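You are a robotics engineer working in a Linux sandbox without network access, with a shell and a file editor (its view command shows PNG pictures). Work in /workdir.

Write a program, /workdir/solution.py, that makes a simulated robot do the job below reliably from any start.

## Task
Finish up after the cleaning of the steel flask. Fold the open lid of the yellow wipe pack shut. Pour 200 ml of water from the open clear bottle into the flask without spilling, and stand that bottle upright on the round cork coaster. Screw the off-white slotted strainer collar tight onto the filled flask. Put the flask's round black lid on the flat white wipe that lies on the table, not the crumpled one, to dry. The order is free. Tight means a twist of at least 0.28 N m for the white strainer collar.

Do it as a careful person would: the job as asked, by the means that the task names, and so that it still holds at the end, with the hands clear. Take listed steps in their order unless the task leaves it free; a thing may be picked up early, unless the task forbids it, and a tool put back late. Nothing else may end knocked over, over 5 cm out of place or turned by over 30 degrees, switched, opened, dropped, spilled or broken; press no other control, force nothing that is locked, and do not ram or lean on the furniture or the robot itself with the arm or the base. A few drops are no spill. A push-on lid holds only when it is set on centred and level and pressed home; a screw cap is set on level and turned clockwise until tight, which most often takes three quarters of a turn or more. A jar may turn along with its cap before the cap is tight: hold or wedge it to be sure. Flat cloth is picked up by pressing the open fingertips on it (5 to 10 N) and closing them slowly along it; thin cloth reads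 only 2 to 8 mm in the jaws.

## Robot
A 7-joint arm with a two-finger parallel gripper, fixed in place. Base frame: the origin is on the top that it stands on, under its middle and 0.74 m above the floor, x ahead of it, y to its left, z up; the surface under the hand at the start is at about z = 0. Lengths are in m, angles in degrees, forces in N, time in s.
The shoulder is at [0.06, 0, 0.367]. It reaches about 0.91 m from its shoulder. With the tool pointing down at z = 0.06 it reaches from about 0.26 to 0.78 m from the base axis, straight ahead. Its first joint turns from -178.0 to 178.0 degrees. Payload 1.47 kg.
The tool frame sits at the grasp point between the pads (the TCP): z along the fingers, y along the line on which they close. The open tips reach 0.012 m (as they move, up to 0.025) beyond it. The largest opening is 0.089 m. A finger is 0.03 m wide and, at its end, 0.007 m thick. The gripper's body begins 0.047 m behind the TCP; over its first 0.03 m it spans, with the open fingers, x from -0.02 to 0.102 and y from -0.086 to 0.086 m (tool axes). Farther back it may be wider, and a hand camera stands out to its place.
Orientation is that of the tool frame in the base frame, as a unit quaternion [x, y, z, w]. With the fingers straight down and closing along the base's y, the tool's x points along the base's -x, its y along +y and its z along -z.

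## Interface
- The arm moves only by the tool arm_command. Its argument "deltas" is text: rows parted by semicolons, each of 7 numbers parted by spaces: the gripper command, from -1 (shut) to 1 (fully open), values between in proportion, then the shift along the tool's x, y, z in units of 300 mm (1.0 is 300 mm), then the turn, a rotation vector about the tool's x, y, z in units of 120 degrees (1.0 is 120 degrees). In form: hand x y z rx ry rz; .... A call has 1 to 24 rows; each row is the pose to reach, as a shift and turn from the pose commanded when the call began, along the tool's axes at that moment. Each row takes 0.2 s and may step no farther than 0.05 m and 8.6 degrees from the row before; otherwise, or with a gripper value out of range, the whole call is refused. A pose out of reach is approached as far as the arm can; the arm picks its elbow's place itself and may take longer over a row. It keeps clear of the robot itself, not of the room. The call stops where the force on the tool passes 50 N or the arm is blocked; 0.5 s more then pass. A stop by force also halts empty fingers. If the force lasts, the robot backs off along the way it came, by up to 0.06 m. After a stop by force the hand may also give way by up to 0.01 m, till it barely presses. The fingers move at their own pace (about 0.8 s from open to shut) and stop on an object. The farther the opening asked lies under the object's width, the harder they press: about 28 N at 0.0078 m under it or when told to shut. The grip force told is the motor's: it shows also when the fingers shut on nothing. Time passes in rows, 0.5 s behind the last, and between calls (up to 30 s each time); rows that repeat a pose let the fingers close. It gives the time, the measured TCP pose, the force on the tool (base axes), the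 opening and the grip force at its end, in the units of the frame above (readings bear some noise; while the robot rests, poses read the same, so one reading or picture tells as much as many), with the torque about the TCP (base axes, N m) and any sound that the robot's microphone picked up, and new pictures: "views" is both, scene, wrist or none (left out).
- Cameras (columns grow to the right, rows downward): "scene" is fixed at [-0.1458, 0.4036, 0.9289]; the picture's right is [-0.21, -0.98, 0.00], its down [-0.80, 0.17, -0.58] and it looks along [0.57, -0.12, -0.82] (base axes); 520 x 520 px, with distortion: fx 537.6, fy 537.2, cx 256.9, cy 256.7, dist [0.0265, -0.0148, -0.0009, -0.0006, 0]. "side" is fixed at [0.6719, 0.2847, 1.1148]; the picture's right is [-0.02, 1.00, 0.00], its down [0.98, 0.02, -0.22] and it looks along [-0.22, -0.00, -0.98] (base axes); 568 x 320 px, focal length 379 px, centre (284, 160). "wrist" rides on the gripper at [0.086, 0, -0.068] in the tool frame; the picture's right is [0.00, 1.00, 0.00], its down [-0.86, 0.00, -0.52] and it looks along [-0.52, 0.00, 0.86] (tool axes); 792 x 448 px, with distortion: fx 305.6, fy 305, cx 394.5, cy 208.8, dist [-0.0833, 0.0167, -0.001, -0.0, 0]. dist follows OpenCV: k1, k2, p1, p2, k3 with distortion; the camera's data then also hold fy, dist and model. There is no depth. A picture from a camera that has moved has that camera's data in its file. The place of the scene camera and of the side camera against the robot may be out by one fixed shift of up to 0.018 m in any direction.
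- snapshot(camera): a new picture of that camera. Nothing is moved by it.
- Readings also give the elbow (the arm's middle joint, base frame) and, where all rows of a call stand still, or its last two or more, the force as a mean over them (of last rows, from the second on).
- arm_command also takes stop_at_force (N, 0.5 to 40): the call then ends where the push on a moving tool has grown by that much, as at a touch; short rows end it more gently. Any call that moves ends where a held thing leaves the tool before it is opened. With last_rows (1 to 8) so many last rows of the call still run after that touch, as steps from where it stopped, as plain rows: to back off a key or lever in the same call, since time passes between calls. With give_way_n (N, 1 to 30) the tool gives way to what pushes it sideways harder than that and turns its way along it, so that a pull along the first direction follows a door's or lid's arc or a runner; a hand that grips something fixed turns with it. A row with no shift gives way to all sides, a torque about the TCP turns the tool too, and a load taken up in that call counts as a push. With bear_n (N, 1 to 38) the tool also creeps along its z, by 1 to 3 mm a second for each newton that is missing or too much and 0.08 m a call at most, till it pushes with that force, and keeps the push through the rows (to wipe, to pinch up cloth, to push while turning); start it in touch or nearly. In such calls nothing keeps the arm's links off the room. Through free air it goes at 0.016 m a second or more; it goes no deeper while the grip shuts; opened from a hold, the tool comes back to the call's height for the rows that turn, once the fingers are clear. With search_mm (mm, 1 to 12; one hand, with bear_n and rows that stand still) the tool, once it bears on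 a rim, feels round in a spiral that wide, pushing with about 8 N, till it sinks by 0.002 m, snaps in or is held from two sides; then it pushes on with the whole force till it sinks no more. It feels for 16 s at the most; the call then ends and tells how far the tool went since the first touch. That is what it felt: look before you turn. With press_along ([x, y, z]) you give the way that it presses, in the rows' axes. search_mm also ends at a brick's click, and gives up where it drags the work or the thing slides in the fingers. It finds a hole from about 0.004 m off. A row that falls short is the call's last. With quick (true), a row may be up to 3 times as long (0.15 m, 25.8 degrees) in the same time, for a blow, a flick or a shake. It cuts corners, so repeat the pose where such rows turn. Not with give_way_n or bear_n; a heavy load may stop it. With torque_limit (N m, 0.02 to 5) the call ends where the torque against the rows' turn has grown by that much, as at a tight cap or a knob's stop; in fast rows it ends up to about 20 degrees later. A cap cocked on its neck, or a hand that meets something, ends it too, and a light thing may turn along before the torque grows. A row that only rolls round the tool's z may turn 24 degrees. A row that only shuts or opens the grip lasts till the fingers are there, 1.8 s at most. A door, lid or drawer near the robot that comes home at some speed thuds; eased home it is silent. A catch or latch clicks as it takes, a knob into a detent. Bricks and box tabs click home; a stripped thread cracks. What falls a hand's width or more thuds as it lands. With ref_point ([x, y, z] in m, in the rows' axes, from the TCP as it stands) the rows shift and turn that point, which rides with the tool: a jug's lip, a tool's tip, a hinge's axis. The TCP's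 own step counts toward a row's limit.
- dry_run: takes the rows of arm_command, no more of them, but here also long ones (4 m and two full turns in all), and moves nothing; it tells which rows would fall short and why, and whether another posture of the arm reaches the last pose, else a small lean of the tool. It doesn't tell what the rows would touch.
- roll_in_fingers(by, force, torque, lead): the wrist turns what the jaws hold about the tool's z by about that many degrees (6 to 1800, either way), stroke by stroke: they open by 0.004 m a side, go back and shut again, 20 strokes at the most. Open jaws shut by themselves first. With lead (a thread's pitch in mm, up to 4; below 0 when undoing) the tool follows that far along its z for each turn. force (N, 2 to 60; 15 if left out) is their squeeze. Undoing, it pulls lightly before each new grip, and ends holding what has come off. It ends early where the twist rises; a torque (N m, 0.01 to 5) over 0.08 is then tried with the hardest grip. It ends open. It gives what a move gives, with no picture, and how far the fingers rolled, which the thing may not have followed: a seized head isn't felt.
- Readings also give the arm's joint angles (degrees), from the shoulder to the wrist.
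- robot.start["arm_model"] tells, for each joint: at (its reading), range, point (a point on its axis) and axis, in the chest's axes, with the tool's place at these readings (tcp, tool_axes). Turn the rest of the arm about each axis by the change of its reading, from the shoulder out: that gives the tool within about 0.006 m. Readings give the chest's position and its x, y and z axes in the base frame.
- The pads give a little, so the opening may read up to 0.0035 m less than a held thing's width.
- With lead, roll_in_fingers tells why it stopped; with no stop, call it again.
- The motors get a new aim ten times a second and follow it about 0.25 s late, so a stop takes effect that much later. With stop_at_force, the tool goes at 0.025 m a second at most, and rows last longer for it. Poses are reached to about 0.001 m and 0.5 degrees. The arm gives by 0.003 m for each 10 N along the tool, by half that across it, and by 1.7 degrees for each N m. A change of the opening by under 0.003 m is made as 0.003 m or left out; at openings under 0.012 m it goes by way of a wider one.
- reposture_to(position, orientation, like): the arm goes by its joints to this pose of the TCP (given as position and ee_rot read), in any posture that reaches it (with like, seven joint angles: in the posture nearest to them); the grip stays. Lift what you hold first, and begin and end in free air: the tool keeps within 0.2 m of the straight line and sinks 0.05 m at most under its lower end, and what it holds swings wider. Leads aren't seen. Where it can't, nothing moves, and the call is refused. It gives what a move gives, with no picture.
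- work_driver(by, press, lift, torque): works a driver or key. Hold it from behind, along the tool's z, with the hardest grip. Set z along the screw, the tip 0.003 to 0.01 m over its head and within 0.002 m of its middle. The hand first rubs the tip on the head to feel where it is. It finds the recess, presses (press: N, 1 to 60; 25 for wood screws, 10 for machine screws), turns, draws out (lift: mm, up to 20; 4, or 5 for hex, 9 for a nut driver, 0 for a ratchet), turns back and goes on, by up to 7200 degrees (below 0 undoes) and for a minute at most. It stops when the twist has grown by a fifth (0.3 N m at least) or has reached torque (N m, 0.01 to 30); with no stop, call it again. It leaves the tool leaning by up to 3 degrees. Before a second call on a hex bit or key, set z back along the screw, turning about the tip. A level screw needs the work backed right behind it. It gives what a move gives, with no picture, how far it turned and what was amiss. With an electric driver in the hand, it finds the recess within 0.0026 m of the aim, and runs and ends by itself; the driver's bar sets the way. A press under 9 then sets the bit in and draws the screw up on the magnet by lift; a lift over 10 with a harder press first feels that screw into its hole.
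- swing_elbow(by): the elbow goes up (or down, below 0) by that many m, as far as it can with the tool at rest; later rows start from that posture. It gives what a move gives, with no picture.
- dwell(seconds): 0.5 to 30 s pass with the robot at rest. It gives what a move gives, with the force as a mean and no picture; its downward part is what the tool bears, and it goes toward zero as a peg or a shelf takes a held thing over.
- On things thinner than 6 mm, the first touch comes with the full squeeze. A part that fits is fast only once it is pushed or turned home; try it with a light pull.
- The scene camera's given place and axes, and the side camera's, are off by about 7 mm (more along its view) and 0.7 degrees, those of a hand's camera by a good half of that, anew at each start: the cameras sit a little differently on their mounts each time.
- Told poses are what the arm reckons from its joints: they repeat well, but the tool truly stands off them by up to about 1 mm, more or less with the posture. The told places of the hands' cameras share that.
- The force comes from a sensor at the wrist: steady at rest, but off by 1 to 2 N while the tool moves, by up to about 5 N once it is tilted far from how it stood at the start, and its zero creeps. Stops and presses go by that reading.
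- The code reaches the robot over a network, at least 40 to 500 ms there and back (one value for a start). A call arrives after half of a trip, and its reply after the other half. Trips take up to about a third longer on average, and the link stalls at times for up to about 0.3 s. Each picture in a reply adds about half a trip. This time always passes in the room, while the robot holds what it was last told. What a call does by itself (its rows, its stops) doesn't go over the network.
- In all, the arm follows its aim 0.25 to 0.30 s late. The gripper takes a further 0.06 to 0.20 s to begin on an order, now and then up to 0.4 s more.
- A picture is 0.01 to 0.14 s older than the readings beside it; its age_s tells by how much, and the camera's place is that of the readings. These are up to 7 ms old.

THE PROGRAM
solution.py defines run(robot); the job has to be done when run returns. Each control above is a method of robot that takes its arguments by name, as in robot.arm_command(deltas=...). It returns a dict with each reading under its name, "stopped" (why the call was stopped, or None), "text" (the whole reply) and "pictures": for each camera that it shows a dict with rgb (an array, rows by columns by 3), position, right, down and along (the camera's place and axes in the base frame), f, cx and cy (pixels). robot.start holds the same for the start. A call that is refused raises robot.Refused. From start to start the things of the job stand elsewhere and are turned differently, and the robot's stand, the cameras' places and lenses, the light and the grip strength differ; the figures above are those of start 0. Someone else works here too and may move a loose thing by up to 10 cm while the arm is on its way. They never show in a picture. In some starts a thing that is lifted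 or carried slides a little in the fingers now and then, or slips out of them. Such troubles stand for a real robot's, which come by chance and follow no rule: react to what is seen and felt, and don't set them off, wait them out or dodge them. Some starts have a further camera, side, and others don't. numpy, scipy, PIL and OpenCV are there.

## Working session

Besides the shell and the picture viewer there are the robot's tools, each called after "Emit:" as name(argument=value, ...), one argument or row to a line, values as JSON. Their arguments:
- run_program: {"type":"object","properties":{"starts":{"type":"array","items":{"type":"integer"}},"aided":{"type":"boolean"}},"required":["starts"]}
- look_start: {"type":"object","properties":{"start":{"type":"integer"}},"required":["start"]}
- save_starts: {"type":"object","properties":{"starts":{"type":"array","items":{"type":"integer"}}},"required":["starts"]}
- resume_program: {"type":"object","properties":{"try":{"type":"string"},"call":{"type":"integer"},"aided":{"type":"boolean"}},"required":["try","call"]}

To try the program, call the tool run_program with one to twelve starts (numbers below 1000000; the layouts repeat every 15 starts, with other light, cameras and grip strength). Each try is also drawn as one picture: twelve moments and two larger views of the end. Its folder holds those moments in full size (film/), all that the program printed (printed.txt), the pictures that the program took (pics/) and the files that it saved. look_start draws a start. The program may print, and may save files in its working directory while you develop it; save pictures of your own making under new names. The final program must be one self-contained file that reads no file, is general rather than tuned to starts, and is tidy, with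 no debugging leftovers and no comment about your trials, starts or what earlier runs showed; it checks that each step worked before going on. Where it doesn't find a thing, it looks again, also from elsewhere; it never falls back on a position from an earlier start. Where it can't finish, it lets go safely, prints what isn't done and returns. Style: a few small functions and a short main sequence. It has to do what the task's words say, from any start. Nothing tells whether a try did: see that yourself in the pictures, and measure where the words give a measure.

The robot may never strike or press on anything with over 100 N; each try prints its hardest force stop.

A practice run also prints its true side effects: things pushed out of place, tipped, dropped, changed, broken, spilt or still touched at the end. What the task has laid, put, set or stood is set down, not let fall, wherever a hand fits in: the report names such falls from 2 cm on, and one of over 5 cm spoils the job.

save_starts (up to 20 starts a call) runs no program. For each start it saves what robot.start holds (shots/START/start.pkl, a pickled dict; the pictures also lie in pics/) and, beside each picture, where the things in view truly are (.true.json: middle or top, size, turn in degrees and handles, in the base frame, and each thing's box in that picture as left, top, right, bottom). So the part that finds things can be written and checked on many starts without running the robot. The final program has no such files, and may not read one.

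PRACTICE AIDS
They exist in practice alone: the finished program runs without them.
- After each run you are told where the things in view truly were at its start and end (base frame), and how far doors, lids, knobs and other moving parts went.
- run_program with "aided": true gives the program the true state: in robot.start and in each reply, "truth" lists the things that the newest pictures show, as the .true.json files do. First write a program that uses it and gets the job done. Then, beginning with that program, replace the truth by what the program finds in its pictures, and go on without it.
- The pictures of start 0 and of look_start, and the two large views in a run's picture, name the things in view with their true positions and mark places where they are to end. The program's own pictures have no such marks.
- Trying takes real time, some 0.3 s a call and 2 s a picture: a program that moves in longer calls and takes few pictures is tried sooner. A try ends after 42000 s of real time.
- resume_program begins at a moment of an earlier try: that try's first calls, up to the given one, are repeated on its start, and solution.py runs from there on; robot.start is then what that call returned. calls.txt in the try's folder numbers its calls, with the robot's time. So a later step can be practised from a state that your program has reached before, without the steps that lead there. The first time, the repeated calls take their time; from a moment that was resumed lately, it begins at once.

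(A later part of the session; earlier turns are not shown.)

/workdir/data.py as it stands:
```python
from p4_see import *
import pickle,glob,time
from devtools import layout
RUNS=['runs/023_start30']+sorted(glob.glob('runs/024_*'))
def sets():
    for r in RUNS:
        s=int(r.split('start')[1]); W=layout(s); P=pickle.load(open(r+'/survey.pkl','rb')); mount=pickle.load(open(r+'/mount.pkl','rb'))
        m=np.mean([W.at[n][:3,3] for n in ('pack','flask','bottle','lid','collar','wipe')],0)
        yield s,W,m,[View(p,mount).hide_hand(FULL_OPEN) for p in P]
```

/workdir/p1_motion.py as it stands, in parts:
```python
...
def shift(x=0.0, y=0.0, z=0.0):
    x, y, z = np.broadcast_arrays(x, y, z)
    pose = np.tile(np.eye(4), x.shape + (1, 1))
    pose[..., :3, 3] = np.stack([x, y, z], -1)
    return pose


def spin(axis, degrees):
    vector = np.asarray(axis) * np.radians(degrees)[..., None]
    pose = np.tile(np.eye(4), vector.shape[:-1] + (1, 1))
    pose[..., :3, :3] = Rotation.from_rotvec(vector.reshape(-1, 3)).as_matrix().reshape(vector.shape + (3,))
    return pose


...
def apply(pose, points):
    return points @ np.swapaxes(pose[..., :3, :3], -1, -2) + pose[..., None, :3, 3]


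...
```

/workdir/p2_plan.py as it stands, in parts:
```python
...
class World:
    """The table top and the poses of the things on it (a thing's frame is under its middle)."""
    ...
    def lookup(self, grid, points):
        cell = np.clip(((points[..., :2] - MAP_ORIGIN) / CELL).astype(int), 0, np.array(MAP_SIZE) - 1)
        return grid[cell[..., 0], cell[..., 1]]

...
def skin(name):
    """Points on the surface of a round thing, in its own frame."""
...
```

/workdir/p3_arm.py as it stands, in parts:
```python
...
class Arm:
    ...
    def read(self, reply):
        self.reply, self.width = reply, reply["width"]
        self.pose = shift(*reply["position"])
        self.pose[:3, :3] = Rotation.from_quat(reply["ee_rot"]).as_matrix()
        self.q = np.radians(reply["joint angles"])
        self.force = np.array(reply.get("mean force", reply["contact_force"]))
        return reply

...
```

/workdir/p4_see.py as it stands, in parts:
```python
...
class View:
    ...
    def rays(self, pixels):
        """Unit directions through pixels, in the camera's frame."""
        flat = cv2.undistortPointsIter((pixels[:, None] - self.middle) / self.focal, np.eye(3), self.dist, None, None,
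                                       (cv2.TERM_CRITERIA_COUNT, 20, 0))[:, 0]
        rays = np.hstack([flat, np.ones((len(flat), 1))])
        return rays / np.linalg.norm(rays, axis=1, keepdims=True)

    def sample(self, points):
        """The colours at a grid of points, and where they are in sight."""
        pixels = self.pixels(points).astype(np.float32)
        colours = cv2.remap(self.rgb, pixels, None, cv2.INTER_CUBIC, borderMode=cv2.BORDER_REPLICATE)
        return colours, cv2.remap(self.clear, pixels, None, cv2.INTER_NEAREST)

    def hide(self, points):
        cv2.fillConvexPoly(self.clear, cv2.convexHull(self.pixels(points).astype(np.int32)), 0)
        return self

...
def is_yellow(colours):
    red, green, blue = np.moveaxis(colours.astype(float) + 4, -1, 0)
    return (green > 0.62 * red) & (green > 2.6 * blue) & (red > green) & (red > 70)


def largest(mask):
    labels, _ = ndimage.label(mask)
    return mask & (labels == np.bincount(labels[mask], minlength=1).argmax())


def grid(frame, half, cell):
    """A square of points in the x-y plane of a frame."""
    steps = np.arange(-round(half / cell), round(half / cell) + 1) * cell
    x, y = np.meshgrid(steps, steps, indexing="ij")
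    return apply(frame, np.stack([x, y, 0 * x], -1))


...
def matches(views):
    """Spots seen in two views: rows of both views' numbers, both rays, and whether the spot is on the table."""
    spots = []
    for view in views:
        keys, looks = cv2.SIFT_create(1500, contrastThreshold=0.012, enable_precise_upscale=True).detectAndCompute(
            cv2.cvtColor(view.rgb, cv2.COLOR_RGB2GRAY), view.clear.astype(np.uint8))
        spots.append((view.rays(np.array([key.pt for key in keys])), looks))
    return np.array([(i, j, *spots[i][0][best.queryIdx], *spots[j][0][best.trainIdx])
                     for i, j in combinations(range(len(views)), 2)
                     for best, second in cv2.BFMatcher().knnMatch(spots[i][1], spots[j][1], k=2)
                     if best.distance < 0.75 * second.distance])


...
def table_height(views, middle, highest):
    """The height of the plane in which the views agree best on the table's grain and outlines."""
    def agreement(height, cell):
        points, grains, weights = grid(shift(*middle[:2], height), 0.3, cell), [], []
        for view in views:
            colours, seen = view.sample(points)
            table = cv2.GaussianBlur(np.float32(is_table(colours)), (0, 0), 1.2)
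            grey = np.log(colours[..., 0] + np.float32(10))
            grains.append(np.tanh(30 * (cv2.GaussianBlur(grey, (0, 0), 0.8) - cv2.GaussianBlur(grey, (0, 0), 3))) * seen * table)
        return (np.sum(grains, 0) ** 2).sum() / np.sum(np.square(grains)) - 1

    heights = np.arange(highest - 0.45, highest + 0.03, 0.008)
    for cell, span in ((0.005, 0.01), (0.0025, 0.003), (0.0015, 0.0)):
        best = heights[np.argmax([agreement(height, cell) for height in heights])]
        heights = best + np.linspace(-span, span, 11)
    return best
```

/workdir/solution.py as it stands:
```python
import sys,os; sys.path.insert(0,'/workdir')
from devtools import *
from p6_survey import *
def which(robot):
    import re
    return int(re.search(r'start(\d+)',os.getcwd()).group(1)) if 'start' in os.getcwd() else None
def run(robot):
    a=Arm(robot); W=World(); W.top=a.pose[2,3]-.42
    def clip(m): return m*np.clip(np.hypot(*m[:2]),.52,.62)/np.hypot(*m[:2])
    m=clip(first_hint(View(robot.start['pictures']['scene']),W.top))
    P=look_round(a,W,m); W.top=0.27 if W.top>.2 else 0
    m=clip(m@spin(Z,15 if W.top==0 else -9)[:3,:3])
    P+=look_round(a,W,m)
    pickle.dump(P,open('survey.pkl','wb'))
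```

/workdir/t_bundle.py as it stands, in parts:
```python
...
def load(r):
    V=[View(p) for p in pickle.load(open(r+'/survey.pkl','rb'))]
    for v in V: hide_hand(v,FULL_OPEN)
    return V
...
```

View /workdir/v/o.png

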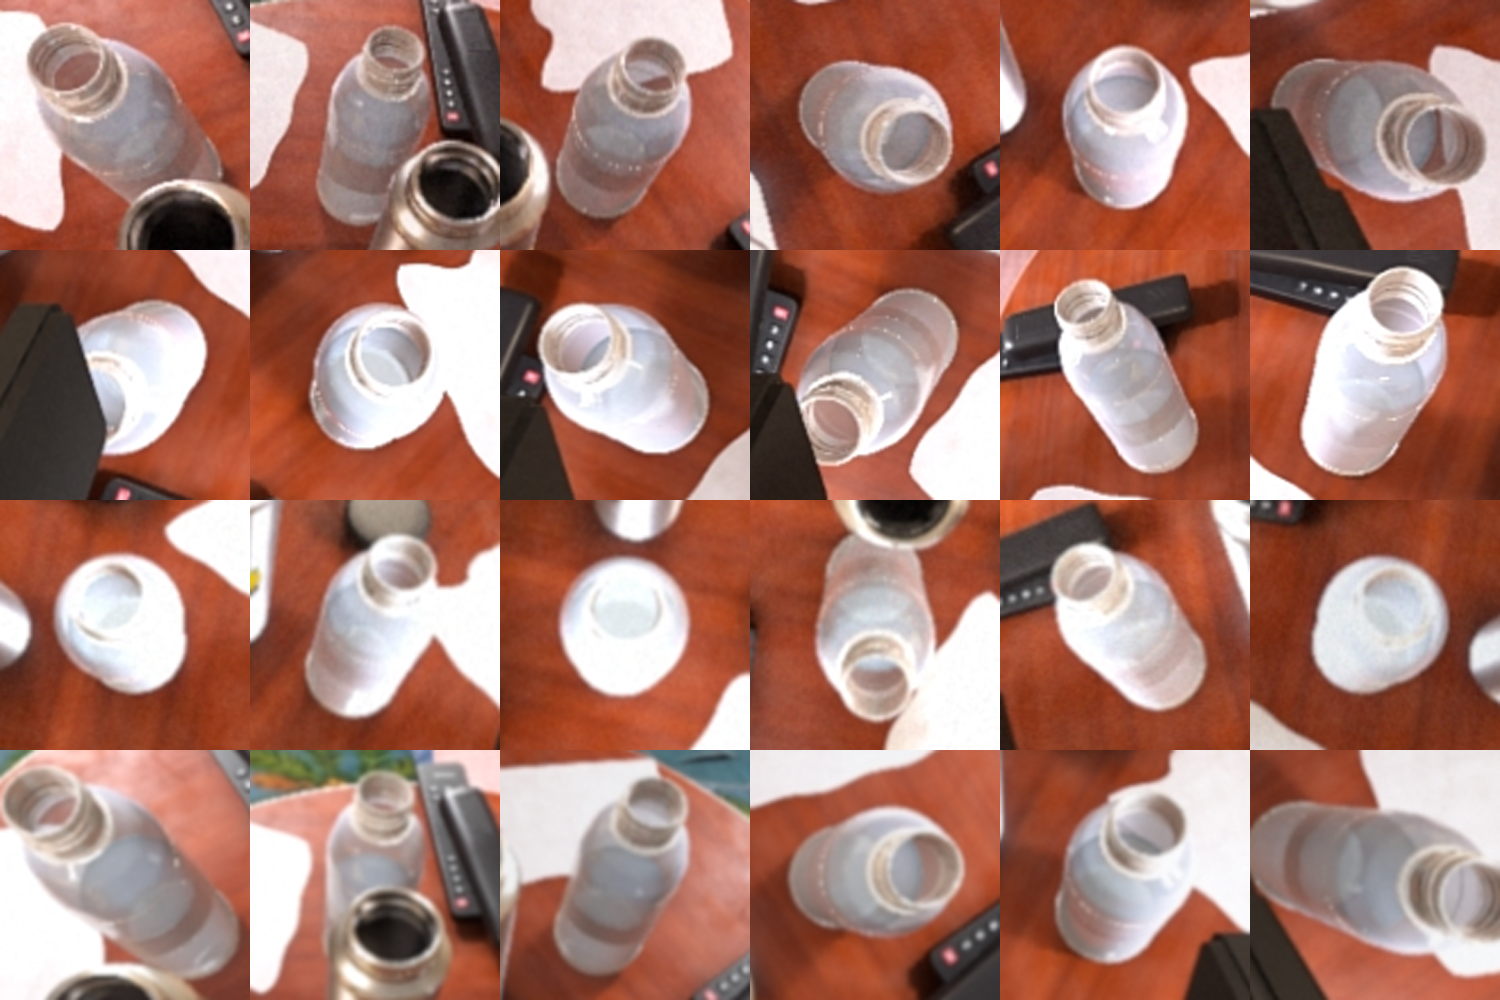

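```bash
cd /workdir && cat plot.py && cat > t_l.py <<'E'
from data import *
from p5_find import *
H=np.arange(.02,.15,.001); ang=np.arange(120)*np.pi/60; R=np.arange(.024,.0401,.0005)
out=[]
for s,W,m,V in sets():
    for v in V: v.hide(apply(W.at['flask'],skin('flask')))
    acc=0;cnt=0
    pts=apply(W.at['bottle'],np.stack(np.broadcast_arrays(R[:,None,None]*np.cos(ang),R[:,None,None]*np.sin(ang),H[:,None]),-1).reshape(-1,120,3))
    for v in V:
        c,w=v.sample(pts); c=np.log(c+8.).reshape(len(R),len(H),120,3); w=w.reshape(len(R),len(H),120)
        cy=(c[...,1]+c[...,2])/2-c[...,0]
        st=np.clip(cy[:-4]-cy[4:],-.03,.03); w=w[2:-2]
        acc=acc+(st*w).sum(-1); cnt=cnt+w.sum(-1)
    sc=acc/cnt; i,j=np.unravel_index(sc[:14].argmax(),sc[:14].shape); print(s,R[2+i].round(4),H[j].round(3),sc[i,j].round(4))
    im=np.clip(sc/.02*255,0,255).astype(np.uint8).T[::-1]
    out.append(cv2.resize(im,(180,520),interpolation=cv2.INTER_NEAREST))
cv2.imwrite('v/o.png',np.hstack(out))
E
python3 t_l.py
```

```text
import numpy as np, cv2
def plot(series,out=None,size=(1400,500),lines=False):
    """series: list of (x,y); returns image"""
    W,H=size; im=np.full((H,W,3),255,np.uint8); xs=np.concatenate([s[0] for s in series]); ys=np.concatenate([s[1] for s in series])
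    x0,x1,y0,y1=xs.min(),xs.max(),ys.min(),ys.max()
    fx=lambda x:int(60+(x-x0)/(x1-x0+1e-12)*(W-70)); fy=lambda y:int(H-25-(y-y0)/(y1-y0+1e-12)*(H-35))
    def ticks(a,b):
        st=10**np.floor(np.log10((b-a)/5+1e-12)); st*=[m for m in (1,2,5,10) if (b-a)/(st*m)<=12][0]; return np.arange(np.ceil(a/st)*st,b,st)
    for t in ticks(x0,x1): cv2.line(im,(fx(t),0),(fx(t),H-20),(220,)*3); cv2.putText(im,'%.4g'%t,(fx(t)-10,H-5),0,.4,(0,0,0))
    for t in ticks(y0,y1): cv2.line(im,(55,fy(t)),(W,fy(t)),(220,)*3); cv2.putText(im,'%.4g'%t,(2,fy(t)+4),0,.4,(0,0,0))
    C=[(200,0,0),(0,0,220),(0,150,0),(0,140,220),(180,0,180),(150,150,0),(0,0,0),(120,120,120)]
    for k,(x,y) in enumerate(series):
        P=np.array([(fx(a),fy(b)) for a,b in zip(x,y)],np.int32)
        if lines: cv2.polylines(im,[P],False,C[k%8],1,cv2.LINE_AA)
        else:
            for p in P: cv2.circle(im,tuple(map(int,p)),2,C[k%8],-1)
    if out: cv2.imwrite(out,im)
    return im
30 0.0315 0.097 0.0178
31 0.0305 0.146 0.0122
32 0.0315 0.144 0.0156
35 0.03 0.144 0.0182
38 0.0295 0.148 0.0161
39 0.0315 0.143 0.0173
43 0.0305 0.145 0.0195
44 0.0315 0.084 0.0197
```

View /workdir/v/o.png

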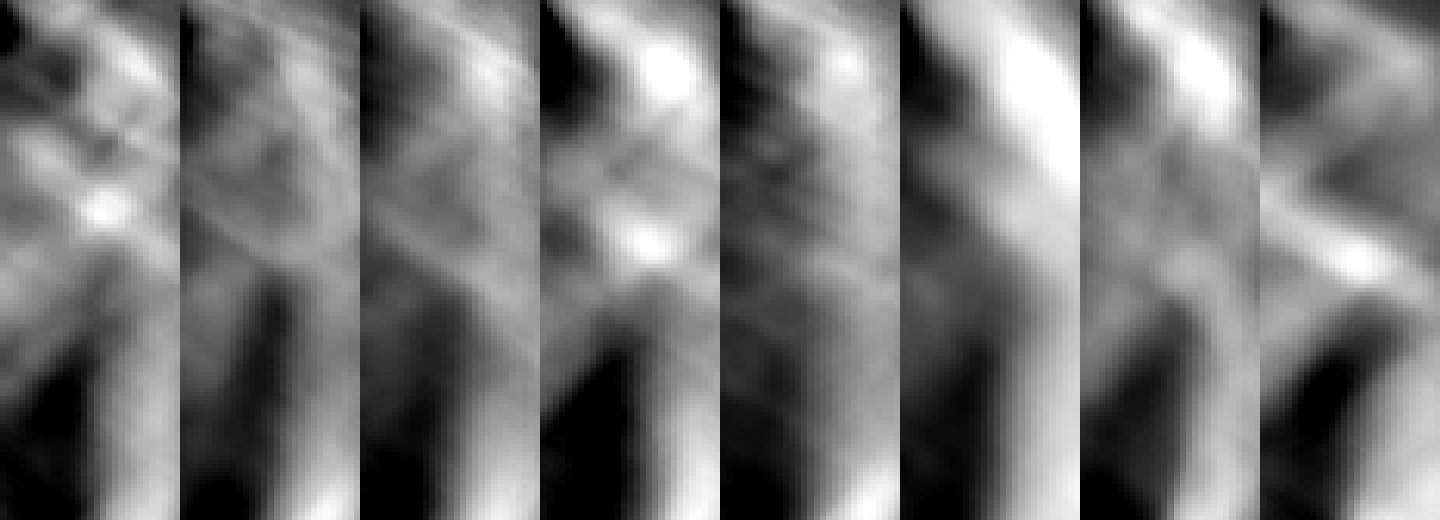

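```bash
cd /workdir
cat > t_o.py <<'E'
import pickle,cv2,numpy as np
rows=[]
for r in ('019_start1','019_start4','019_start6'):
    L=pickle.load(open(f'runs/{r}/log.pkl','rb')); L=[l for l in L if 'cam' in l]
    rows.append(np.hstack([l['cam']['rgb'][:,200:590] for l in (L[0],L[1],L[3],L[-1])]))
cv2.imwrite('v/o.png',np.vstack(rows)[...,::-1])
E
python3 t_o.py
```

```text
(no output)
```

View /workdir/v/o.png

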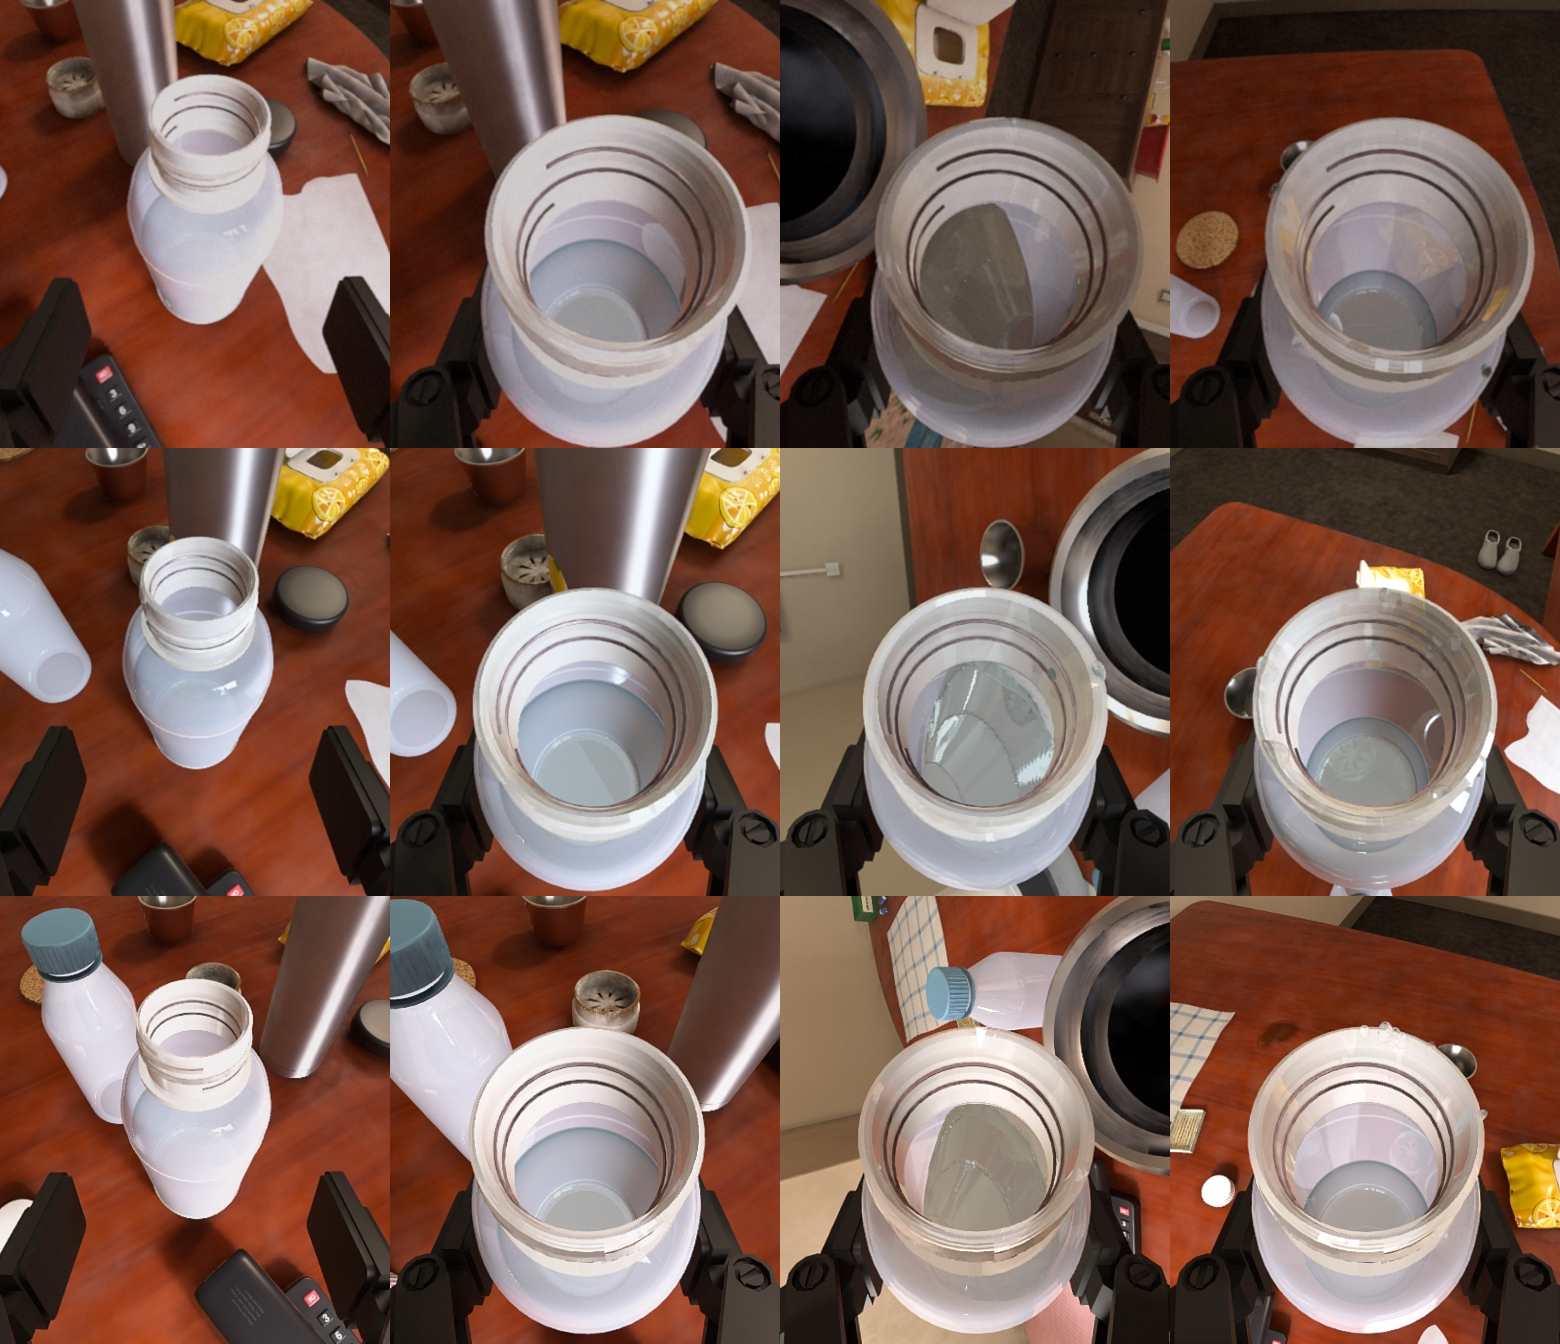

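```bash
cd /workdir && python3 - <<'E'
s=open('p4_see.py').read()
s=s.replace('''    return (green > 0.62 * red) & (green > 2.6 * blue) & (red > green) & (red > 70)''','''    return (green > 0.72 * red) & (green > blue + 55) & (green > 1.3 * blue) & (red >= green)''')
s=s.replace('''        heights = best + np.linspace(-span, span, 11)
    return best
''','''        heights = best + np.linspace(-span, span, 11)
    return best - 0.0015
''').replace('''agree best on the table's grain and outlines."""''','''agree best on the table's grain and on flat things' outlines."""''')
s=s.replace('''"""Spots seen in two views: rows of both views' numbers, both rays, and whether the spot is on the table."""''','''"""Spots seen in two views, as rows of both views' numbers and both rays."""''')
open('p4_see.py','w').write(s)
E
cat > p5_find.py <<'E'
from p4_see import *
# ---------------------------------------------------------------- finding things

# The circles that each round thing shows, as {height: radii}, in the order in which the things are sought.
CIRCLES = {
    "flask": {0.213: (0.0212, 0.0242), 0.19: (0.0325,)},
    "capped bottle": {0.167: (0.017,)},
    "bottle": {0.179: (0.0158, 0.018), 0.13: (0.0345,)},
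    "cup": {0.052: (0.0375, 0.0398)},
    "coaster": {0.005: (0.0502,)},
    "collar": {0.037: (0.0295,), 0.02: (0.0322,)},
    "lid": {0.024: (0.0355,)},
}
COLOURS = {
    "capped bottle": lambda red, green, blue: blue > red,
    "coaster": lambda red, green, blue: (green > 0.55 * red) & (blue < 0.8 * green),
    "collar": lambda red, green, blue: (green > 0.68 * red) & (red > 75),
    "lid": lambda red, green, blue: (green > 0.68 * red) & (red < 150),
}
SURE = 0.36


def overlay(views, frame, half, cell):
    """The views laid over each other in a plane: summed edge directions, summed colours, and how many see each cell."""
    points, edges, colours, count = grid(frame, half, cell), 0, 0, 0
    for view in views:
        colour, seen = view.sample(points)
        blur = np.clip(0.7 * np.linalg.norm(view.pose[:3, 3] - frame[:3, 3]) / view.focal[0] / cell, 0.7, 2.0)
        smooth = cv2.GaussianBlur(np.sqrt(colour, dtype=np.float32), (0, 0), blur)
        slope = np.gradient(smooth, axis=0) + 1j * np.gradient(smooth, axis=1)
        strength = np.linalg.norm(slope, axis=-1) + 1e-6
        edges = edges + (slope ** 2).sum(-1) / (strength * (strength + 0.25 / blur)) * seen
        colours, count = colours + colour * seen[..., None], count + seen
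    return edges, colours, count


def outline_score(layer, cell, radii, core=(0.0, 0.0), turn=0.0):
    """For each cell, how well edges follow outlines at these distances round a point, or a turned rectangle, there."""
    edges, _, count = layer
    reach, turning = int((max(radii) + np.hypot(*core)) / cell) + 3, np.exp(1j * np.radians(turn))
    offset = (np.arange(-reach, reach + 1)[:, None] + 1j * np.arange(-reach, reach + 1)) * cell / turning
    beyond = offset - np.clip(offset.real, -core[0], core[0]) - 1j * np.clip(offset.imag, -core[1], core[1])
    weight = sum(np.exp(-((np.abs(beyond) - radius) / cell) ** 2 / 0.7) for radius in radii)
    weight /= weight.sum()
    agreed = fftconvolve(edges, weight * np.exp(-2j * np.angle(beyond * turning)), "same").real
    return agreed / (fftconvolve(count, weight, "same") + 0.15)


def peak(score, frame, cell):
    """The frame moved to a map's highest point, finer than a cell, and the score there."""
    best = np.array(np.unravel_index(score[1:-1, 1:-1].argmax(), np.array(score.shape) - 2)) + 1
    (_, up, _), (left, top, right), (_, down, _) = score[best[0] - 1:best[0] + 2, best[1] - 1:best[1] + 2]
    fine = np.array([down - up, right - left]) / (2 * (2 * top - np.array([down + up, right + left])) + 1e-9)
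    return frame @ shift(*(best + np.clip(fine, -1, 1) - np.array(score.shape) // 2) * cell), top


def find_round(views, name, foot, reach, cell, allowed=lambda points: True):
    """The likeliest pose of a round thing within reach of foot, and its score."""
    half, scores = reach + 0.055, []
    for height, radii in CIRCLES[name].items():
        layer = overlay(views, foot @ shift(z=height), half, cell)
        if not scores:
            colours, count = (cv2.GaussianBlur(part, (0, 0), 0.4 * radii[0] / cell) for part in layer[1:])
        scores.append(outline_score(layer, cell, radii))
    points = grid(foot, half, cell)
    fits = (np.linalg.norm(points - foot[:3, 3], axis=-1) < reach) & allowed(points)
    if name in COLOURS and len(views) > 2:
        fits &= COLOURS[name](*np.moveaxis(colours, -1, 0) / (count + 1e-6))
    return peak(np.mean(scores, 0) * fits, foot, cell)


def find_pack(views, near, reach, turns):
    """The pose of the wipe pack, from its outline and the outline of the plate on top, and its score."""
    cell, half = 0.0015, reach + 0.13
    body, plate = (overlay(views, near @ shift(z=height), half, cell) for height in (0.02, HINGE_HEIGHT))
    within = np.linalg.norm(grid(np.eye(4), half, cell), axis=-1) < reach
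    found = []
    for turn in turns:
        score = (outline_score(body, cell, [0.008], (0.0525, 0.0985), turn) + outline_score(plate, cell, [0.012], (0.017, 0.0375), turn)
                 + outline_score(plate, cell, [0.008], (0.008, 0.0175), turn)) / 3
        pose, score = peak(score * within, near, cell)
        found.append((pose @ spin(Z, turn), score))
    return max(found, key=lambda each: each[1])


def flap_pose(pack, angle):
    """A frame on the flap's hinge, with x along the flap when that is open by angle."""
    return pack @ shift(-HINGE_BACK, 0, HINGE_HEIGHT) @ spin(Y, -angle)


def find_flap(views, pack):
    """The pack's pose with x the way in which its flap shuts, and how far the flap is open."""
    def score(pose, angle):
        layer = overlay(views, flap_pose(pose, angle) @ shift(0.028), 0.055, 0.001)
        return outline_score(layer, 0.001, [0.012], (0.016, 0.0355))[53:58, 53:58].max()

    return max(((pose, angle) for pose in (pack, pack @ spin(Z, 180.0)) for angle in (0, *range(30, 155, 5))),
               key=lambda each: score(*each))


def table_cells(world, height):
    x, y = np.mgrid[:MAP_SIZE[0], :MAP_SIZE[1]] * CELL + MAP_ORIGIN[:, None, None] + CELL / 2
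    return np.stack([x, y, 0 * x + world.top + height], -1)


def share_seen(views, points, test):
    """At each point, the share of the views that see it in which its colour passes a test."""
    samples = [view.sample(points) for view in views]
    return sum(test(colours) * seen for colours, seen in samples) / np.maximum(1, sum(seen for _, seen in samples))


def hull(mask):
    corners = cv2.convexHull(np.argwhere(mask)[:, ::-1].astype(np.int32))
    return cv2.fillConvexPoly(np.zeros(mask.shape, np.uint8), corners, 1) > 0


def find_wipe(world, views):
    """The middle of the widest plain white patch on the table."""
    def is_plain_white(colours):
        grey = colours.min(-1).astype(np.float32)
        even = ndimage.minimum_filter(grey, 3) > 0.88 * ndimage.maximum_filter(grey, 3)
        return (grey > 120) & (grey > 0.75 * colours.max(-1)) & even

    cells = table_cells(world, 0.001)
    white = share_seen(views, cells, is_plain_white) > 0.55
    if "lid" in world.at:
        white |= np.linalg.norm(cells - world.at["lid"][:3, 3], axis=-1) < 0.05
    depth = ndimage.distance_transform_edt(white) * CELL * (world.table & (np.hypot(cells[..., 0], cells[..., 1]) > 0.22))
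    return shift(*cells[largest(depth > 0.85 * depth.max())].mean(0)), depth.max()
E
cat > t_r.py <<'E'
from data import *
from p5_find import *
for s,T,m,V in sets():
  for V in (V[:6],V[6:]):
    t=time.time(); line=[]; W=World(); W.top=T.top
    cells=table_cells(W,0); bare=share_seen(V,cells,is_table); W.table=hull(largest(ndimage.binary_opening(bare>.6,iterations=3)))
    fr=shift(*m[:2]*.9,W.top)
    y=cv2.GaussianBlur(share_seen(V,table_cells(W,.03),is_yellow)*W.table,(0,0),14); near=shift(*cells[np.unravel_index(y.argmax(),y.shape)])
    e0=np.linalg.norm(near[:2,3]-T.at['pack'][:2,3])
    p,sc=find_pack(V,near,.09,np.arange(0,180,3.)); p,sc=find_pack(V,p,.006,np.arange(-2,2.1,.5)); p,ang=find_flap(V,p)
    mv,tn=gap(np.eye(4),np.linalg.inv(T.at['pack'])@p); line.append(f"pack y{y.max():.2f} {e0:.3f} {sc:.2f} {(mv[:2]*1e3).round(1)} {tn[2]:.1f} {ang}")
    for n in CIRCLES:
        def allowed(p):
            ok=W.lookup(W.table,p)
            for o,q in W.at.items(): ok=ok&(np.linalg.norm(p[...,:2]-q[:2,3],axis=-1)>.05)
            return ok
        p,sc=find_round(V,n,fr,.65,.002,allowed); 
        p2,sc2=find_round(V,n,fr,.65,.002,lambda q: allowed(q)&(np.linalg.norm(q-p[:3,3],axis=-1)>.03))
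        p,sc3=find_round(V,n,p,.005,.0007); W.at[n]=p
        line.append(f"{n[:4]} {sc:.2f}/{sc2:.2f} {((p-T.at[n])[:2,3]*1e3).round().astype(int)}")
        if n in SHAPES and n!='lid':
            for v in V: v.hide(apply(p,skin(n)))
    W.at.pop('lid'); p,d=find_wipe(W,V); line.append(f"wipe {d:.3f} {((p-T.at['wipe'])[:2,3]*1e3).round()}")
    print(s,'|'.join(line),round(time.time()-t))
E
python3 t_r.py
```

```text
30 pack y0.30 0.052 0.71 [ 1.  -1.2] -0.0 0|flas 0.57/0.17 [ 0 -1]|capp 0.71/0.24 [-1 -1]|bott 0.45/0.20 [ 0 -1]|cup 0.79/0.44 [-1  0]|coas 0.82/0.25 [1 0]|coll 0.72/0.33 [1 0]|lid 0.67/0.20 [1 0]|wipe 0.051 [-4. -4.] 16
30 pack y0.33 0.056 0.66 [ 1.2 -1.8] -0.0 115|flas 0.60/0.18 [0 0]|capp 0.66/0.20 [-1  0]|bott 0.51/0.19 [ 0 -1]|cup 0.77/0.37 [-2  0]|coas 0.80/0.25 [ 1 -1]|coll 0.69/0.39 [ 1 -1]|lid 0.69/0.22 [ 1 -1]|wipe 0.051 [-4. -4.] 17
31 pack y0.33 0.047 0.66 [ 2.  -1.2] 0.3 115|flas 0.59/0.27 [0 0]|capp 0.63/0.24 [-2  0]|bott 0.50/0.17 [0 1]|cup 0.77/0.35 [-1  1]|coas 0.80/0.29 [-1 -1]|coll 0.61/0.29 [-1  1]|lid 0.68/0.30 [-2 -1]|wipe 0.052 [1. 6.] 17
31 pack y0.34 0.050 0.65 [ 1.8 -1.7] 0.3 115|flas 0.59/0.20 [0 0]|capp 0.65/0.23 [-2  0]|bott 0.50/0.16 [-1  1]|cup 0.77/0.36 [-1  1]|coas 0.81/0.28 [-2 -1]|coll 0.63/0.31 [-3  0]|lid 0.68/0.25 [-2  0]|wipe 0.052 [1. 6.] 16
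32 pack y0.33 0.049 0.66 [ 3.7 -0.9] -0.0 115|flas 0.57/0.28 [-1  1]|capp 0.59/0.32 [-1  1]|bott 0.53/0.19 [-1  1]|cup 0.78/0.37 [-2  1]|coas 0.78/0.24 [-3  0]|coll 0.61/0.30 [-1  1]|lid 0.68/0.25 [-3  1]|wipe 0.051 [5. 3.] 16
32 pack y0.34 0.053 0.67 [ 3.5 -1. ] 0.5 115|flas 0.57/0.30 [-1  0]|capp 0.64/0.24 [-1  1]|bott 0.47/0.19 [-1  1]|cup 0.78/0.39 [-1  0]|coas 0.80/0.28 [-2  0]|coll 0.61/0.32 [-1  1]|lid 0.68/0.25 [-3  1]|wipe 0.051 [3. 5.] 16
35 pack y0.34 0.057 0.68 [0.2 0.2] -0.0 0|flas 0.57/0.18 [0 2]|capp 0.69/0.22 [-1  1]|bott 0.52/0.17 [0 1]|cup 0.78/0.43 [-1  1]|coas 0.78/0.23 [1 1]|coll 0.70/0.30 [0 1]|lid 0.67/0.19 [1 1]|wipe 0.051 [-5. -1.] 17
35 pack y0.29 0.048 0.61 [0.1 0.2] -0.0 115|flas 0.59/0.19 [0 2]|capp 0.64/0.17 [-1  1]|bott 0.54/0.18 [1 2]|cup 0.76/0.36 [-2  2]|coas 0.60/0.23 [1 1]|coll 0.66/0.46 [0 1]|lid 0.68/0.24 [1 1]|wipe 0.051 [-5. -1.] 16
38 pack y0.33 0.047 0.61 [-0.6 -1.6] 0.8 115|flas 0.57/0.30 [1 2]|capp 0.62/0.29 [-2  1]|bott 0.49/0.19 [1 2]|cup 0.73/0.38 [2 4]|coas 0.73/0.24 [2 2]|coll 0.61/0.28 [-1  2]|lid 0.67/0.24 [0 1]|wipe 0.052 [2. 8.] 16
38 pack y0.34 0.053 0.61 [-0.5 -2.2] 0.8 115|flas 0.59/0.28 [1 3]|capp 0.60/0.31 [-2  1]|bott 0.50/0.18 [0 2]|cup 0.74/0.35 [2 3]|coas 0.71/0.23 [1 1]|coll 0.65/0.30 [0 2]|lid 0.67/0.25 [-1  1]|wipe 0.052 [3. 7.] 16
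39 pack y0.34 0.060 0.55 [ 1.2 -1.5] -0.0 115|flas 0.57/0.27 [ 2 -1]|capp 0.57/0.19 [ 0 -2]|bott 0.54/0.20 [ 1 -1]|cup 0.75/0.37 [ 1 -1]|coas 0.77/0.23 [-1 -2]|coll 0.63/0.46 [ 1 -1]|lid 0.65/0.21 [-1 -1]|wipe 0.050 [5. 2.] 16
39 pack y0.34 0.065 0.53 [ 1.2 -2.1] -0.0 115|flas 0.58/0.24 [ 2 -1]|capp 0.63/0.30 [ 1 -1]|bott 0.51/0.22 [1 0]|cup 0.76/0.35 [ 2 -1]|coas 0.79/0.23 [-1 -2]|coll 0.63/0.46 [ 0 -1]|lid 0.65/0.27 [-1 -1]|wipe 0.051 [5. 3.] 16
43 pack y0.32 0.057 0.71 [ 1.6 -0.4] -0.0 0|flas 0.58/0.16 [2 0]|capp 0.68/0.21 [0 0]|bott 0.51/0.18 [2 0]|cup 0.79/0.43 [0 0]|coas 0.79/0.22 [3 0]|coll 0.73/0.31 [ 1 -1]|lid 0.69/0.24 [3 0]|wipe 0.038 [ 19. -32.] 16
43 pack y0.33 0.054 0.67 [ 1.5 -0.6] -0.0 115|flas 0.57/0.20 [1 0]|capp 0.69/0.22 [ 0 -1]|bott 0.55/0.16 [1 0]|cup 0.77/0.39 [-1  1]|coas 0.70/0.22 [2 0]|coll 0.72/0.28 [ 2 -1]|lid 0.68/0.22 [2 0]|wipe 0.050 [-2. -4.] 16
44 pack y0.34 0.058 0.70 [1.1 0. ] -0.0 0|flas 0.57/0.17 [1 0]|capp 0.66/0.22 [0 0]|bott 0.40/0.20 [ 1 -1]|cup 0.75/0.46 [-2  0]|coas 0.80/0.34 [1 0]|coll 0.66/0.44 [1 0]|lid 0.65/0.27 [2 1]|wipe 0.050 [-4. -2.] 16
44 pack y0.37 0.058 0.64 [ 1.  -0.3] -0.0 115|flas 0.56/0.19 [0 1]|capp 0.64/0.20 [0 0]|bott 0.46/0.18 [1 0]|cup 0.74/0.40 [-2  0]|coas 0.77/0.28 [0 1]|coll 0.61/0.47 [0 0]|lid 0.68/0.20 [1 0]|wipe 0.051 [-7.  1.] 15
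```

```bash
cd /workdir
ls runs; cat runs/014*/solution.py; grep -l bear_n runs/00*/solution.py
```

```text
002_start0
003_start0
004_start18
005_start3
006_start3
007_start3
008_start3
009_start3
010_start3
011_start3
012_start3
013_start3
014_start3
015_start3
016_start3
017_start0
017_start1
017_start3
018_start1
018_start3
019_start1
019_start4
019_start6
020_start20
020_start21
020_start22
020_start23
021_start21
022_start30
023_start30
024_start31
024_start32
024_start35
024_start38
024_start39
024_start43
024_start44
import sys,os; sys.path.insert(0,'/workdir')
from devtools import *
np.set_printoptions(suppress=True,precision=3)
def run(robot):
    a,W=resume(robot,3); a.opening=0
    foot=W.at['flask'][:3,3].copy()
    def show(tag):
        r=a.reply; f=get(r,'steel flask'); c=get(r,'white strainer collar')
        print(tag,'j%.0f'%np.degrees(a.q[6]),'z',r['position'][2],'F',(a.force-F0).round(1),'Tz %.2f'%(r['wrist_torque'][2]-T0[2]),'M',mom()[:2].round(2),r.get('heard') or '',(r['stopped'] or '')[:30],'|',f.get('centre',[0,0])[:2],f.get('yaw'),f.get('tilt'),c.get('centre',[0,0,0])[2],c.get('yaw'))
    def mom(): return np.array(a.reply['wrist_torque'])-T0+np.cross(a.pose[:3,3]-foot,a.force-F0)
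    def servo(load,turn=0,view=False,**kw):
        M=mom(); h=a.pose[2,3]-foot[2]; dz=np.clip(-(load-(a.force-F0)[2])*0.0007,-0.008,0.008)
        rad=spin(Z,bearing(foot))[:3,0]
        d=np.array([M[1]/h*0.0004,-M[0]/h*0.0004,dz])+0.25*dz*rad
        n=max(2,int(np.ceil(abs(turn)/8)))
        if view: kw['views']='wrist'
        a.send([shift(*d*min(1,k/n))@a.pose@spin(Z,turn*min(1,k/n)) for k in range(1,n+3)],**kw)
    def roll(by):
        n=int(abs(by)/20)+1
        a.send([a.pose@spin(Z,by*k/n) for k in range(1,n+1)])
    done=False
    for stroke in range(3):
        a.grip(0.078); roll(-150-np.degrees(a.q[6]))
        g=a.pose.copy(); g[:3,3]=foot+(0,0,0.228-0.003*stroke); a.go(g)
        F0=a.rest(1); T0=np.array(a.reply['wrist_torque']); a.grip(0)
        for k in range(3): servo(16)
        show('p')
        for k in range(10):
            servo(16,30,view=k%3==0,torque_limit=0.1)
            if k%3==0: show('t')
            if a.reply['stopped'] or abs(a.reply['wrist_torque'][2]-T0[2])>0.12: done=True; show('stop'); print(a.reply['text'][:300]); break
        for k in range(3): servo(0)
        show('e')
        if done: break
    a.grip(0.08); roll(-np.degrees(a.q[6])); a.send([a.pose],views='wrist'); show('open')
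    g=a.pose.copy(); g[:3,3]=foot+(0,0,0.235-0.047+0.008); a.go(g)
    F0=a.rest(1); T0=np.array(a.reply['wrist_torque'])
    a.move(shift(0,0,-0.02)@g,0.2,stop_at_force=3,views='wrist'); show('touch')
    for k in range(7): servo(42); show('P')
    for k in range(10): servo(42,2,view=True); show('T')
    for k in range(16): servo(42,-2,view=True); show('U')
runs/008_start3/solution.py
runs/009_start3/solution.py
```

```bash
cd /workdir && cat runs/014*/printed.txt | cut -c1-170 | head -70; grep -l press_along runs/*/solution.py; cat runs/008_start3/solution.py
```

```text
p j-140 z 0.2287 F [-1.3 -0.9 15.6] Tz 0.01 M [ 0.13 -0.23]   | [0.602, 0.243] -31.0 0 0.221 135.0
t j-112 z 0.2285 F [ 1.2  0.6 14.5] Tz 0.04 M [-0.37  0.47]   | [0.602, 0.243] -31.0 0 0.221 106.0
t j-29 z 0.2275 F [ 0.8 -0.5 15.5] Tz 0.08 M [-0.03  0.3 ]   | [0.603, 0.243] -33.0 0 0.219 16.0
t j56 z 0.2264 F [ 1.2 -0.6 14.6] Tz 0.06 M [-0.24  0.55]   | [0.603, 0.243] -35.0 0 0.218 -74.0
t j139 z 0.2249 F [-2.7 -1.2 16.3] Tz 0.06 M [ 0.3  -0.36]   | [0.603, 0.244] -36.0 0 0.217 -164.0
e j139 z 0.2263 F [0.3 0.3 0.1] Tz 0.01 M [-0.1   0.13]   | [0.604, 0.243] -36.0 0 0.218 -164.0
p j-131 z 0.225 F [-1.2 -0.6 16. ] Tz -0.02 M [-0.05 -0.05]   | [0.603, 0.242] -36.0 0 0.217 -164.0
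t j-103 z 0.2247 F [ 0.8  0.  15.2] Tz 0.01 M [-0.31  0.42]   | [0.604, 0.241] -38.0 0 0.217 166.0
t j-19 z 0.2233 F [ 1.4 -1.2 15.5] Tz 0.03 M [0.19 0.42]   | [0.604, 0.241] -40.0 0 0.216 76.0
t j64 z 0.2223 F [-1.4 -2.8 17.5] Tz 0.05 M [ 0.27 -0.08]   | [0.604, 0.241] -41.0 0 0.215 -14.0
stop j91 z 0.2219 F [ 0.3 -1.6 15. ] Tz -0.01 M [0.26 0.11]  stopped in row 6: the torque g | [0.604, 0.242] -49.0 0 0.214 -43.0
t: 142.5
position: [0.6041, 0.2405, 0.2219]
ee_rot: [0.789, -0.614, 0.001, -0.002]
contact_force: [-0.6, 0.1, 0.3]
mean force: [0.12, -1.43, 14.7]
wrist_torque: [-0.06, 0.05, 0.0]
width: 0.0632
finger_force: 28.1
joint angles: [42.3, 31.7, -22.6, 93.9, 13.9, 57.0, 91.0]
elbow: [0.218, 0.1161, 0.5912
e j91 z 0.2258 F [ 0.2 -0.  -2.3] Tz -0.01 M [-0.01  0.09]   | [0.606, 0.243] -49.0 0 0.218 -43.0
open j7 z 0.2264 F [0.2 0.  0.2] Tz -0.01 M [-0.03  0.07]   | [0.606, 0.243] -50.0 0 0.214 -43.0
touch j7 z 0.1866 F [-0.2 -0.2  0.6] Tz 0.00 M [0.08 0.01]  stopped in row 4: the force on | [0.606, 0.243] -50.0 0 0.214 -43.0
P j7 z 0.1866 F [-2.4 -0.6 11.2] Tz -0.01 M [ 0.1  -0.38]   | [0.606, 0.243] -50.0 0 0.214 -43.0
P j7 z 0.1866 F [-4.  -1.6 21.3] Tz -0.02 M [ 0.2 -0.6]   | [0.606, 0.243] -50.0 0 0.214 -43.0
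P j7 z 0.1866 F [-0.8 -0.6 30. ] Tz 0.00 M [-0.09  0.27]   | [0.606, 0.243] -50.0 0 0.214 -43.0
P j7 z 0.1863 F [-3.5 -1.2 40.9] Tz -0.01 M [-0.05 -0.18]   | [0.606, 0.243] -50.0 0 0.214 -43.0
P j7 z 0.1863 F [-3.  -1.9 42.2] Tz 0.01 M [ 0.06 -0.04]   | [0.606, 0.243] -50.0 0 0.214 -43.0
P j7 z 0.1863 F [-3.  -1.9 42.2] Tz 0.00 M [ 0.05 -0.05]   | [0.606, 0.243] -50.0 0 0.214 -43.0
P j7 z 0.1863 F [-3.  -1.8 42.1] Tz 0.00 M [ 0.05 -0.06]   | [0.606, 0.243] -50.0 0 0.214 -43.0
T j8 z 0.1864 F [-0.6 -0.5 41.3] Tz 0.18 M [-0.27  0.5 ]   | [0.606, 0.243] -50.0 0 0.214 -45.0
T j10 z 0.1863 F [-4.8 -2.2 42.9] Tz 0.23 M [ 0.13 -0.46]   | [0.606, 0.243] -50.0 0 0.214 -47.0
T j12 z 0.1863 F [-0.5 -0.8 40. ] Tz 0.24 M [-0.19  0.44]   | [0.606, 0.243] -51.0 0 0.214 -49.0
T j14 z 0.1862 F [-3.7 -2.3 43.7] Tz 0.29 M [ 0.15 -0.18]   | [0.606, 0.243] -51.0 0 0.214 -50.0
T j16 z 0.1862 F [-3.4 -1.7 41.7] Tz 0.33 M [-0.01 -0.13]   | [0.606, 0.243] -51.0 0 0.214 -52.0
T j18 z 0.1862 F [-2.  -2.4 42.2] Tz 0.36 M [0.16 0.19]   | [0.606, 0.243] -51.0 0 0.214 -54.0
T j19 z 0.1862 F [-2.3 -1.1 42.2] Tz 0.36 M [-0.12  0.17]   | [0.606, 0.243] -51.0 0 0.214 -56.0
T j21 z 0.1863 F [-3.3 -1.4 41.4] Tz 0.40 M [-0.02 -0.09]   | [0.606, 0.242] -52.0 0 0.214 -58.0
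T j23 z 0.1863 F [-1.5 -1.2 42.2] Tz 0.37 M [-0.09  0.27]   | [0.607, 0.242] -54.0 0 0.214 -60.0
T j25 z 0.186 F [-2.1 -2.  42.3] Tz 0.35 M [0.01 0.2 ]   | [0.607, 0.242] -56.0 0 0.214 -62.0
U j24 z 0.186 F [-3.  -1.1 42.8] Tz -0.29 M [-0.2  -0.04]   | [0.607, 0.242] -55.0 0 0.214 -62.0
U j23 z 0.1861 F [-2.8 -1.2 41.7] Tz -0.41 M [-0.22  0.02]   | [0.607, 0.242] -54.0 0 0.214 -60.0
U j21 z 0.186 F [-3.6 -2.3 41.9] Tz -0.43 M [ 0.11 -0.21]   | [0.607, 0.242] -52.0 0 0.214 -58.0
U j19 z 0.1863 F [-1.3 -0.7 40.8] Tz -0.38 M [-0.2   0.29]   | [0.607, 0.243] -50.0 0 0.214 -56.0
U j17 z 0.1863 F [-2.7 -1.3 42.5] Tz -0.38 M [-0.14 -0.04]   | [0.608, 0.243] -48.0 0 0.214 -54.0
U j15 z 0.1863 F [-2.1 -2.  42.6] Tz -0.40 M [0.09 0.06]   | [0.608, 0.243] -46.0 0 0.214 -52.0
U j13 z 0.1863 F [-2.9 -0.8 42.3] Tz -0.39 M [-0.16 -0.11]   | [0.608, 0.244] -44.0 0 0.214 -50.0
U j11 z 0.1862 F [-1.7 -0.8 40.8] Tz -0.40 M [-0.09  0.14]   | [0.608, 0.244] -42.0 0 0.214 -48.0
U j10 z 0.1862 F [-2.5 -1.2 42.4] Tz -0.44 M [-0.01 -0.04]   | [0.608, 0.244] -40.0 0 0.214 -46.0
U j8 z 0.1863 F [-2.4 -0.9 42.2] Tz -0.41 M [-0.04 -0.03]   | [0.608, 0.245] -38.0 0 0.214 -44.0
U j6 z 0.1863 F [-2.6 -1.  42.1] Tz -0.41 M [-0.02 -0.07]   | [0.608, 0.245] -36.0 0 0.214 -42.0
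U j4 z 0.1863 F [ 0.  -0.8 41.3] Tz -0.33 M [-0.02  0.54]   | [0.608, 0.245] -34.0 0 0.214 -40.0
U j3 z 0.1863 F [-5. -2. 43.] Tz -0.40 M [ 0.24 -0.68]   | [0.608, 0.246] -32.0 0 0.214 -39.0
U j0 z 0.1861 F [-0.3  0.6 41.2] Tz -0.21 M [-0.25  0.45]   | [0.608, 0.246] -30.0 0 0.214 -36.0
U j-1 z 0.1862 F [-3.4 -0.1 42.2] Tz -0.40 M [-0.15 -0.24]   | [0.608, 0.246] -29.0 0 0.214 -35.0
U j-3 z 0.1862 F [-1.1  0.2 41.4] Tz -0.38 M [-0.21  0.26]   | [0.608, 0.246] -26.0 0 0.214 -32.0
runs/008_start3/solution.py
import sys,os; sys.path.insert(0,'/workdir')
from devtools import *
def run(robot):
    here=os.getcwd(); os.chdir('/workdir'); W=layout(3); os.chdir(here)
    if 'arm_model' not in robot.start: robot.start['arm_model']=pickle.load(open('/workdir/shots/3/start.pkl','rb'))['arm_model']
    a=Arm(robot); M=a.model; a.opening=0
    for f in (10,18,24,30,36):
        a.send([a.pose]*8,bear_n=f,press_along=list(a.pose[:3,:3].T@-Z),views='scene'); brief(a.reply,f); print('   ',[(t['centre'],t['now']) for t in a.reply['truth'] if 'pack lid' in t['name']])
    print(a.reply['text'])
    a.move(shift(0,0,0.08)@a.pose); brief(a.reply); a.grip(0.0888); a.send([a.pose],views='both'); tr(a.reply,'pack')
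    a.move(shift(-0.1,-0.1,0.15)@a.pose)
    n=400
    def start(goal,**notes):
        q=M.postures(goal); P=Plans(M,W,q,**notes); ok=np.linalg.norm(gap(P['pose'],goal)[0],axis=1)<1e-3
        P['cost']=0.3*np.abs(q[:,4])+0.3*np.abs(q[:,6])
        return P.keep(ok)
    g=W.at['collar']@shift(0,0,0.027)@aim(RNG.uniform(-180,180,n),np.full(n,90.))
    P=start(shift(0,0,0.33)@g,g=g); P.go('g',P['g'],0.08,skip=('collar',)); b=P.best(); print(b['tightest'],np.degrees(b['q']))
    a.reposture(b['first_q']); a.grip(0.08); a.go(shift(0,0,0.08)@b['g']); a.picture(); a.go(b['g']); print(a.rest(2)); a.grip(0.0); brief(a.reply,'grip')
    a.go(shift(0,0,0.25)@a.pose); print(a.rest(2)); a.picture()
    over=W.at['flask']@shift(0,0,0.213+0.027+0.015); over[:3,:3]=a.pose[:3,:3]
    a.go(shift(0,0,0.02)@over,over); a.send([a.pose],views='both'); brief(a.reply); tr(a.reply,'collar','steel flask')
    a.move(shift(0,0,-0.05)@a.pose,0.3,stop_at_force=4,views='both'); brief(a.reply,'seat'); tr(a.reply,'collar','steel flask')
```

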